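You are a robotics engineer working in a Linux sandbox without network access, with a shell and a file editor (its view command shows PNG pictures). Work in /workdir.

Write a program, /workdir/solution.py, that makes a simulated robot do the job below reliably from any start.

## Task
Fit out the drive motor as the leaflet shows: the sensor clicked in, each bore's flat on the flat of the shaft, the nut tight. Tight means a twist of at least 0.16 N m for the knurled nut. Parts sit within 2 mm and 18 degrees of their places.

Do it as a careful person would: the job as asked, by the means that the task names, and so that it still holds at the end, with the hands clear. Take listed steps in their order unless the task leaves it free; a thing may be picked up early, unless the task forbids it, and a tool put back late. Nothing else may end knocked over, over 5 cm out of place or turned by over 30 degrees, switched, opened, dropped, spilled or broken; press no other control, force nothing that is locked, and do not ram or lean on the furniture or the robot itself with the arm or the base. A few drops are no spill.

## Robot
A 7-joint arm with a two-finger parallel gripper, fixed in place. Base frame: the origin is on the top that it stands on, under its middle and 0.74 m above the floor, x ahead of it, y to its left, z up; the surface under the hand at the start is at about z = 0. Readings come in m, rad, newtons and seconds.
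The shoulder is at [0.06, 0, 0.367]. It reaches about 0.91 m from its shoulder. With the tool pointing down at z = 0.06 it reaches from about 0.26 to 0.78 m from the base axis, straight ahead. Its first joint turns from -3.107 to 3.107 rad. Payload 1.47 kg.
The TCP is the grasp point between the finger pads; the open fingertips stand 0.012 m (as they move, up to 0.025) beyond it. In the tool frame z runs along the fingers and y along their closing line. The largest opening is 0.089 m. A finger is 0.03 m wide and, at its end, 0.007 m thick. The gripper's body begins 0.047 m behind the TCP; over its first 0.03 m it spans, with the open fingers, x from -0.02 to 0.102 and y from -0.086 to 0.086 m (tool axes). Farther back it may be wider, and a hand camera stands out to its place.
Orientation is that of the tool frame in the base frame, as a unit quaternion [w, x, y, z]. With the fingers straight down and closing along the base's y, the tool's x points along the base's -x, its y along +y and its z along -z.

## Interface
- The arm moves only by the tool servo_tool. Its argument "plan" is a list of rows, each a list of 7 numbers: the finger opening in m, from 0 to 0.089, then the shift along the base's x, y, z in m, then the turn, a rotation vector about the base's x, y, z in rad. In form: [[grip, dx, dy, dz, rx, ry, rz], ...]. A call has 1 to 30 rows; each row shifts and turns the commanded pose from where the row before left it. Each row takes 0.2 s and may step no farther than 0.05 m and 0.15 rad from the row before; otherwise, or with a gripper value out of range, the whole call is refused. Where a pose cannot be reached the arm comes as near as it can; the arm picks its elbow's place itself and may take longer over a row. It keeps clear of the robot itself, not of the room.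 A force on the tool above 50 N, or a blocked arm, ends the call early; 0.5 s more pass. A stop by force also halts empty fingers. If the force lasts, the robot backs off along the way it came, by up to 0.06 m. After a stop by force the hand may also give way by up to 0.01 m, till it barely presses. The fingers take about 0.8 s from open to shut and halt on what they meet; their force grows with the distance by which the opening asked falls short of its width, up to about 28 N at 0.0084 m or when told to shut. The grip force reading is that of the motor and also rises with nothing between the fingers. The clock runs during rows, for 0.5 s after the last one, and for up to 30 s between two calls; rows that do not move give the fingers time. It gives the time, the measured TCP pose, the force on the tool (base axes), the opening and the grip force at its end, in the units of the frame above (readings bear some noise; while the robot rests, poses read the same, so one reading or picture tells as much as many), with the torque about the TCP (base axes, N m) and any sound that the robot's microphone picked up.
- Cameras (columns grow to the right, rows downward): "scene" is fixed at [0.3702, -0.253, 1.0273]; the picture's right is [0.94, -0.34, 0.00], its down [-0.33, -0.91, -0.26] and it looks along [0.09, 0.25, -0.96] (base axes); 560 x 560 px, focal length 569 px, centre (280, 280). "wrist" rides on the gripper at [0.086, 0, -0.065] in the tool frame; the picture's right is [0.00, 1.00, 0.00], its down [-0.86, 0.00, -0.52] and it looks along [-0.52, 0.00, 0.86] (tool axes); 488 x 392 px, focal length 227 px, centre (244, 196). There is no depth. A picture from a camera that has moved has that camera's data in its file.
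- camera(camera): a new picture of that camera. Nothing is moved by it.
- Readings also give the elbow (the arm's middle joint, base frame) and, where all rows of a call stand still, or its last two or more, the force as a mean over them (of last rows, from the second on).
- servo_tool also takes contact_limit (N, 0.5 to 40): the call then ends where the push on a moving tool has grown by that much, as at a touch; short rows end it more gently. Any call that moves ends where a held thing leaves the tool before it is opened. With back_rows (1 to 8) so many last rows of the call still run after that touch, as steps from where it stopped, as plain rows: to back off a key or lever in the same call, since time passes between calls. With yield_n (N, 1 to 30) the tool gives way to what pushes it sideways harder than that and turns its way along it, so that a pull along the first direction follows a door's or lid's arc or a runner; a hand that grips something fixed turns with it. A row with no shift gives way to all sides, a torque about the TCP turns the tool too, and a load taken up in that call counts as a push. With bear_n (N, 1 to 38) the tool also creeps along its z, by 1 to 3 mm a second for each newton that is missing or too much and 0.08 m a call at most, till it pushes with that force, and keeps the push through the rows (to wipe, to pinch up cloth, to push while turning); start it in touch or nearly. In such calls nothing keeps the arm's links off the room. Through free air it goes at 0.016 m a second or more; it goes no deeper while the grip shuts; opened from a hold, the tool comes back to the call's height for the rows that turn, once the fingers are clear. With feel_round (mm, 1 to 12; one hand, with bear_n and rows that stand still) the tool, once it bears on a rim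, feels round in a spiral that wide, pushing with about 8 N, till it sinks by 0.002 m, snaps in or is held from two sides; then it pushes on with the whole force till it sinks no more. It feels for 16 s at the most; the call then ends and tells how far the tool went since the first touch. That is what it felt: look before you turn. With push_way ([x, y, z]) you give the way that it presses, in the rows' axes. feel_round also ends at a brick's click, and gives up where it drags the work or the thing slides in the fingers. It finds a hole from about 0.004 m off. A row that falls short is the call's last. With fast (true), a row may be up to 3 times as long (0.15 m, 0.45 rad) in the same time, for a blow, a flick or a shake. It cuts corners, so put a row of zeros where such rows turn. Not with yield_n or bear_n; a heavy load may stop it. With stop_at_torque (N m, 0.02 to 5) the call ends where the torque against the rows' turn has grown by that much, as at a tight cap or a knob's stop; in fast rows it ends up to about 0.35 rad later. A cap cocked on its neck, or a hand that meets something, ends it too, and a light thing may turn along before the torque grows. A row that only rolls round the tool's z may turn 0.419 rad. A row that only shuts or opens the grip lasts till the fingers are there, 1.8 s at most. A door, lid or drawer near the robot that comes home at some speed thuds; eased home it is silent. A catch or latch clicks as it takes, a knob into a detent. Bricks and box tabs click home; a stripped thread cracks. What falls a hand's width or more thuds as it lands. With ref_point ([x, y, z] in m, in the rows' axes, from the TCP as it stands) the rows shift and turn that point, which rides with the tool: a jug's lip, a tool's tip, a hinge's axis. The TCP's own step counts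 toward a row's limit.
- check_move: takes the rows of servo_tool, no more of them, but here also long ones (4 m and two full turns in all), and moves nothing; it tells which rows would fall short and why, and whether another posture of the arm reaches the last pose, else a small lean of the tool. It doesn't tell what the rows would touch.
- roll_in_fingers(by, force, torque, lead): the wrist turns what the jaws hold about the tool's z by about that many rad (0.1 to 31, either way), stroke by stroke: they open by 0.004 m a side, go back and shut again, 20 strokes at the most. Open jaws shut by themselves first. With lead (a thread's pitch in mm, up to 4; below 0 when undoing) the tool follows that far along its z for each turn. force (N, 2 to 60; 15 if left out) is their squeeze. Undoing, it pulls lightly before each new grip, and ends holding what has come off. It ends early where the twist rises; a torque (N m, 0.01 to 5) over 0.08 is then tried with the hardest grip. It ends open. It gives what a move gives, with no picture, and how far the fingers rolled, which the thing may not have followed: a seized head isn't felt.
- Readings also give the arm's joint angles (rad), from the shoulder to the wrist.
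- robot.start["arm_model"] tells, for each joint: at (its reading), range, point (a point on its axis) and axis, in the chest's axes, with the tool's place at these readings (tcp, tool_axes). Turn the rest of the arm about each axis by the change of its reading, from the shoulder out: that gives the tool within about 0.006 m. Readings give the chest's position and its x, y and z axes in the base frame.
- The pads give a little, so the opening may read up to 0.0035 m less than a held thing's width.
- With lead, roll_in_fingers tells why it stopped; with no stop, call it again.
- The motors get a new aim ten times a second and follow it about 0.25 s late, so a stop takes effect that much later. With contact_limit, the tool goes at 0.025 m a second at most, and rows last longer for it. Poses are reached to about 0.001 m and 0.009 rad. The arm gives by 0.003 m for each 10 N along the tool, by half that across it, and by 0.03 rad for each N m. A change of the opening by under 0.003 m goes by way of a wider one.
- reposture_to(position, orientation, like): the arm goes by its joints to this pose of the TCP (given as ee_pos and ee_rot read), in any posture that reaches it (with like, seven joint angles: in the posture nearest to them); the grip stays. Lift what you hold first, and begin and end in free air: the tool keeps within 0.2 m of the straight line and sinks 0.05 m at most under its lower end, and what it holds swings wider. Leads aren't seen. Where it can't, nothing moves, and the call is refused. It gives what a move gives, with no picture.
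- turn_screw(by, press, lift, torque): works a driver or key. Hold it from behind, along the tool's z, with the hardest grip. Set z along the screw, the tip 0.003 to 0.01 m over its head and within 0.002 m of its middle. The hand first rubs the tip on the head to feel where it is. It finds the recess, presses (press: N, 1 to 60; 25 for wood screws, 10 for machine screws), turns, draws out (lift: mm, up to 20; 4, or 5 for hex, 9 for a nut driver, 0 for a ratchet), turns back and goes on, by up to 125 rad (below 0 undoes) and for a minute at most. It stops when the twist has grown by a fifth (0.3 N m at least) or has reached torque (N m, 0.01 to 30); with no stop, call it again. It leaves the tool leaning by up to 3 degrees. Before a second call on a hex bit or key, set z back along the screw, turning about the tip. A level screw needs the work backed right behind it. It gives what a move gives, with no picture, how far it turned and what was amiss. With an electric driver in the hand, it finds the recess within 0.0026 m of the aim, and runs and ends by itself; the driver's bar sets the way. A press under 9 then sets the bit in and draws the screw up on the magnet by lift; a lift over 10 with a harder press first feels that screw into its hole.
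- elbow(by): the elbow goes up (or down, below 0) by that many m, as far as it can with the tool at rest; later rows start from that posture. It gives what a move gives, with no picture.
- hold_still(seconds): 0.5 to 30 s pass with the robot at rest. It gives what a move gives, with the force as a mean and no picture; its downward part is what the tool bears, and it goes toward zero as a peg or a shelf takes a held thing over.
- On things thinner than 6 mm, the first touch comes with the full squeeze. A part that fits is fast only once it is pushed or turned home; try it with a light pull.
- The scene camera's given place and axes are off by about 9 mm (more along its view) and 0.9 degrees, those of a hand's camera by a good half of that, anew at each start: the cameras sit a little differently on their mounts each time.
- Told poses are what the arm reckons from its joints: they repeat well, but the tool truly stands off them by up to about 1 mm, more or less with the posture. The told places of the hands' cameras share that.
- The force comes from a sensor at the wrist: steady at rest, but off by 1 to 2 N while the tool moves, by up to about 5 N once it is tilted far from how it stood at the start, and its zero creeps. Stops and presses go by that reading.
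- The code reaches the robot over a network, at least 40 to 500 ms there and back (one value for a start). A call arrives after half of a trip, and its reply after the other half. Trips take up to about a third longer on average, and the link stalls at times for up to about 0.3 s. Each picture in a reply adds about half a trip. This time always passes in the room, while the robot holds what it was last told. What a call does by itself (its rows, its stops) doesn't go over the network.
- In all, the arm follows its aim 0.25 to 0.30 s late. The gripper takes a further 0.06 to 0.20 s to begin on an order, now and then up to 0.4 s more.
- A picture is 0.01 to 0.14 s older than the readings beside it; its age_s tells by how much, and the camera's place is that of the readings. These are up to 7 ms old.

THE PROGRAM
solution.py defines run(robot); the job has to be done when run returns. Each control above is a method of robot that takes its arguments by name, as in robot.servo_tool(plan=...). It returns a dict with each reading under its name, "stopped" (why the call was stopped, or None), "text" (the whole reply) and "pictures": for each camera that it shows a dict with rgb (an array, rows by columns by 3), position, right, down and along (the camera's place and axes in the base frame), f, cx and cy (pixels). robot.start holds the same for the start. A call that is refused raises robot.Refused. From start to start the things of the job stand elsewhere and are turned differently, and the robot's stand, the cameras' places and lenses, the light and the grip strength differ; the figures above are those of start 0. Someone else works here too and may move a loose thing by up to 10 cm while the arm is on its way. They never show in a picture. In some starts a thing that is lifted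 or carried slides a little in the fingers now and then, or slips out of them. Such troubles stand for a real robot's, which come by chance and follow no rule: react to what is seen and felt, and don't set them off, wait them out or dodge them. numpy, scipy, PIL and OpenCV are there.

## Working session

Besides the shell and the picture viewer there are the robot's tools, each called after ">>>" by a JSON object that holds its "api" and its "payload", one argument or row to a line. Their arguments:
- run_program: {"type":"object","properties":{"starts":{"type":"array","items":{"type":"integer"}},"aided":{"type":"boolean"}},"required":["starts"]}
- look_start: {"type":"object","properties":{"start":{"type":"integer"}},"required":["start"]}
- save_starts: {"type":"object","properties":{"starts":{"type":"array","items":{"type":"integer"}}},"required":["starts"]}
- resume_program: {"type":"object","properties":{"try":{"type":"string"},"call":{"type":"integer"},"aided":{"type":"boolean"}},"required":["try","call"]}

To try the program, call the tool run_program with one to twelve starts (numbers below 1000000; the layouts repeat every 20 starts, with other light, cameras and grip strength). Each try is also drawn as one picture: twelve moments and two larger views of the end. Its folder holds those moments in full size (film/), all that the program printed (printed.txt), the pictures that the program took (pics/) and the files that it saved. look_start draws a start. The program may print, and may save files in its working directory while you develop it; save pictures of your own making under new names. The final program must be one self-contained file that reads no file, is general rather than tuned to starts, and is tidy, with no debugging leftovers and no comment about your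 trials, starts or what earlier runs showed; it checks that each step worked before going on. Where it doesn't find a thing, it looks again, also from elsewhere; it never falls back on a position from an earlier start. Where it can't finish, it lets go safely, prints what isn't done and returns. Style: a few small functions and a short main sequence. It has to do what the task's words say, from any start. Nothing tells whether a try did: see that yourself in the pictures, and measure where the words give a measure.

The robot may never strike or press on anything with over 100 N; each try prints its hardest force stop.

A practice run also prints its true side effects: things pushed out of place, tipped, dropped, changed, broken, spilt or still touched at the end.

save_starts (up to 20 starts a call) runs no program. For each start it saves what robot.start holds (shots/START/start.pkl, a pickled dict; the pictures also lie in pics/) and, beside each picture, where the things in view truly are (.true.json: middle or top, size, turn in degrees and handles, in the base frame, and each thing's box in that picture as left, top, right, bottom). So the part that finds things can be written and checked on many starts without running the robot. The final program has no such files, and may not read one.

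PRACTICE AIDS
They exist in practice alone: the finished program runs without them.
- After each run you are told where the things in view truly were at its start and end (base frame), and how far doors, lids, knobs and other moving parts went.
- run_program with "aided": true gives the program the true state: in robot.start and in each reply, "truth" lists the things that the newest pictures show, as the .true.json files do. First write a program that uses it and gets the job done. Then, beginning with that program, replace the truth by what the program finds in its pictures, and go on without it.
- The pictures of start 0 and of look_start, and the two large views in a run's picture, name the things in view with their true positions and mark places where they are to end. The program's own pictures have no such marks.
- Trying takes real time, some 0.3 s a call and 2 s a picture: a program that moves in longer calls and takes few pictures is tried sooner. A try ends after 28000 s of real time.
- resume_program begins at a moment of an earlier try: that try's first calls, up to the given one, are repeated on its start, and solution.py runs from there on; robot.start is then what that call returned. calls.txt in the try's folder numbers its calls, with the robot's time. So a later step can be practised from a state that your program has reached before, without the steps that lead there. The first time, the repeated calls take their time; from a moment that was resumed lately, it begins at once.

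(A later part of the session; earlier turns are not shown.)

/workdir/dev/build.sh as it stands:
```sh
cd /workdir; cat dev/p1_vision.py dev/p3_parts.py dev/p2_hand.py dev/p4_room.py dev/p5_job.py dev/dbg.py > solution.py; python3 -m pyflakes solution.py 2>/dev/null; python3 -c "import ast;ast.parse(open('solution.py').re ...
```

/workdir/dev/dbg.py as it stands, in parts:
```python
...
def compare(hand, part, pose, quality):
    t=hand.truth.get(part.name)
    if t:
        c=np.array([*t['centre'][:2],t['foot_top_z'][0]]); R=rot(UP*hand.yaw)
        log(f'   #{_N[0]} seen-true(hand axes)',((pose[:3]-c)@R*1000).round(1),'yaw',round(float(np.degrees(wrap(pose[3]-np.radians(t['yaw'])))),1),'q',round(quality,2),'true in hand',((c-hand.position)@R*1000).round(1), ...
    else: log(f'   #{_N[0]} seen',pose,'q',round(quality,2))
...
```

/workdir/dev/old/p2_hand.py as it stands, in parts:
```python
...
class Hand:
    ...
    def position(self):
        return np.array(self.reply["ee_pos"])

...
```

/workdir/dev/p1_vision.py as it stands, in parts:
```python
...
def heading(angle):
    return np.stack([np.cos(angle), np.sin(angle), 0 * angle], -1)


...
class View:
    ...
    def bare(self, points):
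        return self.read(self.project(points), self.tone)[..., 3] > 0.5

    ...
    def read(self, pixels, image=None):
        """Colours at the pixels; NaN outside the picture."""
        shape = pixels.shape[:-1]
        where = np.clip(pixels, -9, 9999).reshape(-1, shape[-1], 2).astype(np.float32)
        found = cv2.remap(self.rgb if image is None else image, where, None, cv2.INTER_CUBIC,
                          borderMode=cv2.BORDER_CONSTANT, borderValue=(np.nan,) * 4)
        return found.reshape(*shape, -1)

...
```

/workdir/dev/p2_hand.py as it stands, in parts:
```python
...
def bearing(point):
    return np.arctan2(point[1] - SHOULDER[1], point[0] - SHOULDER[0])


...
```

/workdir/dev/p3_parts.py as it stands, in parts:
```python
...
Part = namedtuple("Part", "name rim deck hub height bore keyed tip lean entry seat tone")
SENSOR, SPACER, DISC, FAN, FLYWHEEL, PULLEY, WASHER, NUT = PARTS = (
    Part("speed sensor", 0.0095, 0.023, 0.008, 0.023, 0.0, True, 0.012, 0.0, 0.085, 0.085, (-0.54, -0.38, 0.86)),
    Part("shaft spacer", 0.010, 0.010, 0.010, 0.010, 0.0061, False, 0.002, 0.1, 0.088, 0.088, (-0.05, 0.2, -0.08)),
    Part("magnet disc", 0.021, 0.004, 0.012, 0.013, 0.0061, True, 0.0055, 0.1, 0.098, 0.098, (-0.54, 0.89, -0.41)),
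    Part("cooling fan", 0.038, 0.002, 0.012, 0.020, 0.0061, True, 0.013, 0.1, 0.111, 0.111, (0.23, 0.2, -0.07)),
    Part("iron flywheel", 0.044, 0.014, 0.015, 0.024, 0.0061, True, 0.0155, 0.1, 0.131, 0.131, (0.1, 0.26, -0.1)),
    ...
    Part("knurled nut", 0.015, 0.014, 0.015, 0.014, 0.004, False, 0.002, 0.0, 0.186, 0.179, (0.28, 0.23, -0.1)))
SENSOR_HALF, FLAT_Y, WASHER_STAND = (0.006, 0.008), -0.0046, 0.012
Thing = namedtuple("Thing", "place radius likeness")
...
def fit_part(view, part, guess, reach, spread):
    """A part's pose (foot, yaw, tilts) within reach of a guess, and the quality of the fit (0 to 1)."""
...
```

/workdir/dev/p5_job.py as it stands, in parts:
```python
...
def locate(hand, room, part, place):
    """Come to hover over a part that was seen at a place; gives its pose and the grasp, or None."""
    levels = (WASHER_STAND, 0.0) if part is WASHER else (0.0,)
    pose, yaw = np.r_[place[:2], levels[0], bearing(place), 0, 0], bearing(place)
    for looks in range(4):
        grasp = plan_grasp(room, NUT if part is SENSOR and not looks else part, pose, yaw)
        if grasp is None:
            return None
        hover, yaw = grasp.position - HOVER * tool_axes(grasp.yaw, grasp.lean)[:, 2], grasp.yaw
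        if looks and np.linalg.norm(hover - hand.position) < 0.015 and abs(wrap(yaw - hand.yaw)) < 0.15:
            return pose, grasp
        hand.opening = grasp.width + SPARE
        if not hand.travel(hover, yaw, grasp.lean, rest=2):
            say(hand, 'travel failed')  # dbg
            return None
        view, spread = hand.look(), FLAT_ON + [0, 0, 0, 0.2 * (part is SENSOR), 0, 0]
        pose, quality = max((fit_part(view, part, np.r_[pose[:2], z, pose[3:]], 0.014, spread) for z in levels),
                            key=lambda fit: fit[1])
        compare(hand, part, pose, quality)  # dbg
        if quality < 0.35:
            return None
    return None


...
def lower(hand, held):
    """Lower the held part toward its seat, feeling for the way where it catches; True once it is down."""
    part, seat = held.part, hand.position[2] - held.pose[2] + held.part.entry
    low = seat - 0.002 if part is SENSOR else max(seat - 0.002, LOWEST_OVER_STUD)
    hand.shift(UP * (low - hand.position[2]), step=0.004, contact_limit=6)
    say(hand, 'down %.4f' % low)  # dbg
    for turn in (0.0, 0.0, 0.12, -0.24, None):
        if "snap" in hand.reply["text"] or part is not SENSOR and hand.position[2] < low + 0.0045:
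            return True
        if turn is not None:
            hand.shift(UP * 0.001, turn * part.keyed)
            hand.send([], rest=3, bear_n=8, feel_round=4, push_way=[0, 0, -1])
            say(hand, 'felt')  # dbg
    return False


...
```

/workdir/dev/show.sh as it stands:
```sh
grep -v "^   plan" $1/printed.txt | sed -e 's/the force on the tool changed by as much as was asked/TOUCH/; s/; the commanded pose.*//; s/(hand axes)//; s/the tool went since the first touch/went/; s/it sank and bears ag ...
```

View /tmp/a.png

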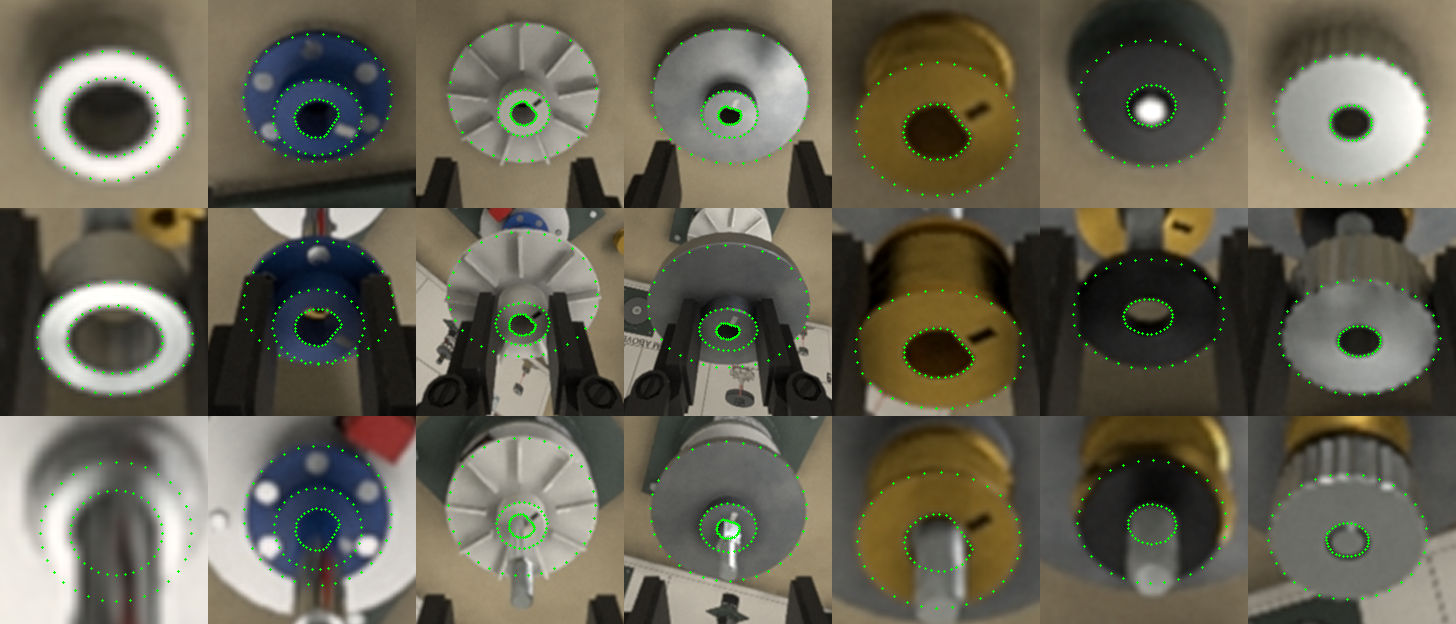

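```bash
cd /workdir && sh dev/show.sh runs/015_start2 200 | grep -v "guess\|q -1" | cut -c1-190 | head -90; python3 - <<'E'
s=open('/workdir/dev/p3_parts.py').read()
a=s.index('    Part("shaft spacer"'); b=s.index('SENSOR_HALF, FLAT_Y')
s=s[:a]+'''    Part("shaft spacer", 0.0098, 0.010, 0.0098, 0.010, 0.006, False, 0.002, 0.1, 0.088, 0.088, (-0.05, 0.2, -0.08)),
    Part("magnet disc", 0.0211, 0.003, 0.0118, 0.013, 0.006, True, 0.0055, 0.1, 0.098, 0.098, (-0.54, 0.89, -0.41)),
    Part("cooling fan", 0.039, 0.002, 0.0118, 0.020, 0.006, True, 0.013, 0.1, 0.111, 0.111, (0.23, 0.2, -0.07)),
    Part("iron flywheel", 0.0435, 0.013, 0.0148, 0.024, 0.006, True, 0.0155, 0.1, 0.131, 0.131, (0.1, 0.26, -0.1)),
    Part("belt pulley", 0.0148, 0.020, 0.0148, 0.020, 0.006, True, 0.004, 0.1, 0.155, 0.155, (-0.1, -0.61, 0.11)),
    Part("thrust washer", 0.0128, 0.004, 0.0128, 0.004, 0.0041, False, -0.002, 0.3, 0.177, 0.175, (-1.2, 0.23, -0.11)),
    Part("knurled nut", 0.0146, 0.014, 0.0146, 0.014, 0.0039, False, 0.002, 0.0, 0.186, 0.1795, (0.28, 0.23, -0.1)))
'''+s[b:]
open('/workdir/dev/p3_parts.py','w').write(s)
s=open('/workdir/dev/p5_job.py').read()
s=s.replace('''    levels = (WASHER_STAND, 0.0) if part is WASHER else (0.0,)
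    pose, yaw = np.r_[place[:2], levels[0], bearing(place), 0, 0], bearing(place)
''','''    pose, yaw = np.r_[place[:2], WASHER_STAND * (part is WASHER), bearing(place), 0, 0], bearing(place)
''')
s=s.replace('''        pose, quality = max((fit_part(view, part, np.r_[pose[:2], z, pose[3:]], 0.014, spread) for z in levels),
                            key=lambda fit: fit[1])
        compare(hand, part, pose, quality)  # dbg
        if quality < 0.35:
''','''        pose, quality = fit_part(view, part, pose, 0.014, spread)
        if pose[2] > 0.001 and view.bare(np.r_[pose[:2], 0.002] + 0.011 * heading(np.array([hand.yaw])))[0]:
            pose, quality = fit_part(view, part, pose * [1, 1, 0, 1, 1, 1], 0.014, spread)
        compare(hand, part, pose, quality)  # dbg
        if quality < 0.25:
''')
s=s.replace("hand.position[2] < low + 0.0045","hand.position[2] < max(seat, low) + 0.0025")
open('/workdir/dev/p5_job.py','w').write(s)
E
sh dev/build.sh
```

```text
spot [ 0.392 -0.128  0.   ] 0.762229859828949
spot2 [ 0.384 -0.136  0.   ] 0.5715552568435669
motor [ 0.3891 -0.1353  0.      5.5118] [ 0.0062 -0.0067 -0.0102 -0.0007  0.0016  0.0009] 0.7996715927750411
speed sensor 0
   #14 seen-true [-0.   0.3 -0. ] yaw -179.1 q 0.5 true in hand [ -0.3  -3.7 -76.8] -32.5 tilt 0
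   #15 seen-true [-1.2 -0.6 -0. ] yaw -179.3 q 0.81 true in hand [ -0.7   0.4 -87.2] 178.9 tilt 0
   gripped: t=69.0 p=[0.3619, -0.2892, 0.0371] F=[-0.4, -0.3, -0.3] w=0.0159 q=[-0.1, 0.6, -0.6, 2.3, 0.9, 0.4, -1.9]
   #16 seen-true [ 0.2  0.2 -0. ] yaw 179.7 q 0.6 true in hand [  0.2   0.1 -37.1] -179.7 tilt 0
   carried: t=77.1 p=[0.4104, -0.1571, 0.1352] F=[-0.1, 0.2, -0.1] w=0.0159 q=[0.3, 0.1, -0.7, 2.6, 0.2, 0.5, 0.2]
   #17 seen-true [ 2.4 -1.5  1.1] yaw 179.9 q 0.5 true in hand [  0.4   0.5 -38.2] -179.8 tilt 0
   off goal [ 0.4354 -2.8589  0.0773] 0.13825853792087647
   down 0.1202: t=79.7 p=[0.4102, -0.1554, 0.1294] F=[0.4, -1.7, -0.4] w=0.0159 q=[0.3, 0.2, -0.7, 2.6, 0.2, 0.5, 0.2] stopped in row 3: TOUCH
   felt: t=83.2 p=[0.4104, -0.1559, 0.1233] F=[-0.4, -1.4, 0.3] w=0.0159 q=[0.3, 0.2, -0.6, 2.6, 0.3, 0.4, 0.2] went: [0.0001, -0.0012, -0.0066] heard: snap stopped in row 3: SANK
   #19 seen-true [ 0.8 -0.4  0. ] yaw 179.8 q 0 true in hand [  0.7  -0.3 -84.9] -179.7 tilt 0
shaft spacer 0
   #20 seen-true [ 1.2 -0.6 -0. ] yaw 38.0 q 0.92 true in hand [ -0.8  -2.  -76.5] -37.8 tilt 0
   gripped: t=99.7 p=[0.3415, -0.329, 0.0268] F=[-0.6, -0.3, 0.1] w=0.0197 q=[-0.3, 0.7, -0.5, 2.3, 0.8, 0.4, -0.6]
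   #21 seen-true [ 0.4 -0.7 -0. ] yaw 37.0 q 0.91 true in hand [ -1.1   0.3 -26.8] -37.0 tilt 0
   carried: t=106.2 p=[0.3893, -0.1358, 0.226] F=[-0.1, -0.1, 0.1] w=0.0197 q=[0.4, -0.3, -0.8, 2.6, -0.3, 0.8, 0.2]
   #22 seen-true [ 0.2 -1.3  0. ] yaw 36.8 q 1.0 true in hand [ -1.5   0.2 -27. ] -36.7 tilt 1
   off goal [-1.3879 -0.9582  0.0255] 0.16847417032680592
   down 0.1490: t=112.1 p=[0.3907, -0.135, 0.1482] F=[-2.5, 0.0, 0.3] w=0.0197 q=[0.5, -0.0, -0.8, 2.7, -0.0, 0.5, 0.0]
   #24 seen-true [ 0.6 -1.2  0. ] yaw 32.7 q 0 true in hand [  -2.2   -0.4 -147.2] -32.7 tilt 0
magnet disc 0
   #25 seen-true [-0.4 -1.1 -0. ] yaw -1.0 q 0.72 true in hand [  0.9  -0.8 -79.8] -24.8 tilt 0
   gripped: t=128.9 p=[0.4688, -0.0773, 0.0317] F=[-0.7, 0.0, 0.1] w=0.0235 q=[0.2, 0.6, -0.3, 2.4, 1.0, 0.3, -1.7]
   #26 seen-true [-1.1 -1.2 -0. ] yaw 1.0 q 0.51 true in hand [  3.2   0.2 -31.7] -31.3 tilt 0
   carried: t=136.1 p=[0.3869, -0.1345, 0.2307] F=[0.0, 0.3, 0.1] w=0.0235 q=[0.2, -0.4, -0.6, 2.7, -0.3, 0.7, 0.1]
   #27 seen-true [ 0.2 -1.3 -0. ] yaw -1.0 q 0.5 true in hand [  3.1   0.3 -31.7] -31.7 tilt 1
   off goal [ 0.8369 -1.0744 -0.0204] -2.8043629953918128
   down 0.1490: t=142.2 p=[0.3859, -0.1336, 0.1492] F=[-1.3, -1.0, 0.6] w=0.0235 q=[0.3, -0.1, -0.7, 2.8, -0.1, 0.3, -0.1]
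   #29 seen-true [ 0.3 -1.2  0. ] yaw -3.2 q 0 true in hand [   2.6   -0.5 -137.6] -29.5 tilt 0
cooling fan 0
   #30 seen-true [ 0.2 -0.9  0. ] yaw 1.0 q 0.62 true in hand [ 11.1  -4.4 -89.4] 42.1 tilt 0
   gripped: t=158.4 p=[0.6863, -0.3693, 0.0391] F=[-0.3, 0.2, 0.0] w=0.024 q=[-0.3, 1.3, -0.5, 0.8, 0.5, 1.0, -0.2]
   #31 seen-true [ 0.5 -1.3  0. ] yaw 0.0 q 0.47 true in hand [  1.8   0.2 -39.1] 41.6 tilt 0
   carried: t=165.6 p=[0.3905, -0.133, 0.2385] F=[-0.5, 0.2, -0.3] w=0.024 q=[0.4, -0.4, -0.7, 2.6, -0.5, 0.8, 1.5]
   #32 seen-true [ 1.5 -0.5  0.4] yaw 0.0 q 0.43 true in hand [  1.    0.4 -39.5] 41.8 tilt 0
   off goal [ 1.522  -0.2898  0.4333] 0.1956370046081533
   down 0.1490: t=172.4 p=[0.389, -0.1332, 0.1504] F=[-0.5, -0.1, 0.7] w=0.024 q=[0.5, -0.0, -0.8, 2.7, -0.3, 0.5, 1.4] stopped in row 23: TOUCH
   #34 seen-true [ 1.3 -0.   0. ] yaw 0.8 q 0 true in hand [   0.7    0.1 -123.7] 41.3 tilt 0
iron flywheel 0
   #35 seen-true [ 0.1 -0.5 -0. ] yaw -1.0 q 0.54 true in hand [ -3.1   3.  -90.7] 71.2 tilt 0
   gripped: t=188.6 p=[0.2691, -0.2544, 0.0413] F=[1.0, 0.3, 0.1] w=0.0297 q=[1.1, -0.7, -2.2, 2.6, -1.4, 0.5, 1.0]
   #36 seen-true [ 1.1 -1.  -0. ] yaw 0.0 q 0.46 true in hand [ -0.4   0.2 -41.3] 71.1 tilt 0
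   carried: t=192.7 p=[0.2713, -0.2523, 0.2701] F=[-0.5, -0.4, 0.1] w=0.0 q=[0.2, -0.7, -1.0, 2.6, -0.7, 1.1, 0.6] stopped in row 2: the held thing left the tool
iron flywheel 1
   #43 seen-true [ 1.1 -0.3 -0. ] yaw -3.0 q 0.57 true in hand [ -4.3   2.4 -91. ] 70.9 tilt 0
   gripped: t=229.5 p=[0.2816, -0.2621, 0.0408] F=[-0.3, -0.3, 1.0] w=0.0297 q=[0.8, -1.2, -1.9, 2.5, -1.6, 1.1, 1.0]
   #44 seen-true [ 0.8 -0.8 -0. ] yaw 2.0 q 0.54 true in hand [ -1.2   0.2 -40.8] 70.1 tilt 0
   carried: t=236.7 p=[0.3892, -0.1361, 0.2402] F=[-0.3, 0.3, -5.3] w=0.0297 q=[0.8, -0.6, -1.1, 2.5, -0.7, 1.0, 2.2]
   #45 seen-true [0.7 0.7 1.8] yaw 0.0 q 0.47 true in hand [  0.   -0.2 -42.2] 70.7 tilt 2
   off goal [ 0.2494 -1.6257  0.7748] -1.804362995391824
   down 0.1696: t=242.6 p=[0.3886, -0.1347, 0.1718] F=[-0.5, 0.3, -5.6] w=0.0297 q=[1.0, -0.4, -1.4, 2.6, -0.7, 0.7, 2.1] stopped in row 18: TOUCH
   #47 seen-true [1.1 0.6 0. ] yaw -0.2 q 0 true in hand [  -0.6   -0.5 -104.5] 70.7 tilt 0
belt pulley 0
   #48 seen-true [ 0.9 -0.1 -0. ] yaw 0.0 q 1.0 true in hand [ -3.9   1.6 -79.1] 33.9 tilt 0
   gripped: t=261.7 p=[0.2582, -0.1028, 0.0293] F=[-0.3, 0.7, 0.2] w=0.0275 q=[-0.5, 0.3, -0.0, 3.0, -0.0, -0.2, 0.4]
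   #49 seen-true [ 0.7 -0.5 -0. ] yaw 1.0 q 0.83 true in hand [  0.   -0.3 -29.3] 32.4 tilt 0
   carried: t=267.9 p=[0.3897, -0.1343, 0.2288] F=[-0.2, 0.5, -0.1] w=0.0275 q=[-0.6, -0.2, 0.2, 2.6, 0.1, 0.8, 0.9]
   #50 seen-true [ 0.5 -0.5  0. ] yaw 0.0 q 0.86 true in hand [  0.7   0.1 -28.8] 32.4 tilt 0
   off goal [ 0.5893 -0.2957  1.0045] -0.8043629953918354
   down 0.1819: t=272.5 p=[0.3891, -0.1342, 0.1838] F=[-0.2, 0.5, 0.7] w=0.0275 q=[-0.6, -0.1, 0.2, 2.6, 0.0, 0.6, 0.9] stopped in row 12: TOUCH
   #52 seen-true [ 1.3 -0.2  0. ] yaw -0.2 q 0 true in hand [  0.1   0.2 -79.8] 32.9 tilt 0
thrust washer 0
   #53 seen-true [ 1.1 -1.  -0. ] yaw 9.4 q 0.38 true in hand [  1.3  -3.2 -73. ] -9.4 tilt 0
   gripped: t=288.9 p=[0.509, -0.3266, 0.0342] F=[0.0, 0.3, 0.8] w=0.0257 q=[-0.7, 0.8, 0.1, 1.8, -0.1, 0.5, 0.0]
   #54 seen-true [ 0.9 -0.6 -0. ] yaw 10.4 q 0.45 true in hand [ -1.2  -0.1 -22.2] -10.4 tilt 0
   carried: t=296.3 p=[0.3887, -0.1349, 0.2216] F=[-0.1, 0.8, 0.4] w=0.0257 q=[-0.6, -0.2, 0.2, 2.6, 0.1, 0.8, -0.0]
   #55 seen-true [ 0.7 -0.5 -0.5] yaw 12.8 q 0.66 true in hand [ -0.6  -0.4 -21.6] -12.7 tilt 0
   off goal [-0.6164 -0.398   0.4917] 0.1295535509121514
   down 0.1971: t=300.6 p=[0.3892, -0.1338, 0.1996] F=[0.0, 0.3, 1.2] w=0.0257 q=[-0.6, -0.2, 0.2, 2.6, 0.1, 0.7, -0.0] stopped in row 7: TOUCH
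   #57 seen-true [ 0.6 -1.2  0. ] yaw 11.6 q 0 true in hand [  0.2   0.8 -60.2] -11.7 tilt 0
knurled nut 0
   #58 seen-true [-0.2 -1.2 -0. ] yaw 29.3 q 0.92 true in hand [-21.2   1.8 -77.5] -29.4 tilt 0
   gripped: t=316.5 p=[0.2185, -0.0029, 0.0307] F=[-0.3, 0.6, 0.9] w=0.0297 q=[-0.3, 0.3, 0.2, 3.0, -0.4, 0.2, 0.3]
   #59 seen-true [-0.6 -1.  -0. ] yaw 29.3 q 0.66 true in hand [ -7.5  -0.3 -30.7] -29.2 tilt 0
   aside [ 0.2091 -0.2553  0.    ]
   carried: t=324.5 p=[0.2142, -0.261, 0.0607] F=[-0.3, 0.4, -0.2] w=0.0297 q=[-1.0, 0.3, -0.0, 2.6, 0.0, 0.6, 0.0]
   #60 seen-true [ 1.1 -0.3 -0.3] yaw 29.0 q 0.64 true in hand [ -8.2  -0.1 -30.7] -29.0 tilt 0
   set down: t=327.0 p=[0.2145, -0.2615, 0.0305] F=[-0.7, 0.0, 0.1] w=0.0297 q=[-1.0, 0.4, -0.0, 2.5, 0.0, 0.5, 0.0]
knurled nut 1
   #61 seen-true [ 0.4  0.4 -0. ] yaw 30.3 q 0.67 true in hand [ -0.5   0.7 -77. ] -30.3 tilt 0
   gripped: t=339.7 p=[0.2099, -0.2536, 0.027] F=[-0.5, 0.9, 0.5] w=0.0297 q=[-1.0, 0.4, -0.0, 2.8, 0.0, -0.1, -0.0]
   #62 seen-true [ 0.4  0.1 -0. ] yaw 30.3 q 0.69 true in hand [  1.3  -0.6 -27. ] -30.3 tilt 0
   carried: t=346.3 p=[0.3867, -0.1347, 0.2259] F=[-0.3, 0.3, -0.2] w=0.0297 q=[-0.6, -0.2, 0.3, 2.6, 0.1, 0.8, -0.1]
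   #63 seen-true [-0.4 -1.2 -0.1] yaw 29.5 q 0.69 true in hand [  1.3   0.2 -26.9] -29.4 tilt 0
   off goal [-1.8638 -0.6344 -0.1319] -0.22755567938524499
   down 0.2110: t=348.9 p=[0.3892, -0.1342, 0.2193] F=[-0.3, 0.3, -0.5] w=0.0297 q=[-0.6, -0.2, 0.3, 2.6, 0.1, 0.7, -0.1] stopped in row 4: TOUCH
   felt: t=356.4 p=[0.3883, -0.1342, 0.2141] F=[-1.0, 0.1, 0.6] w=0.0297 q=[-0.6, -0.2, 0.3, 2.6, 0.1, 0.7, -0.0] went: [-0.0009, 0.0004, -0.005] stopped in row 3: SANK
748 solution.py
```

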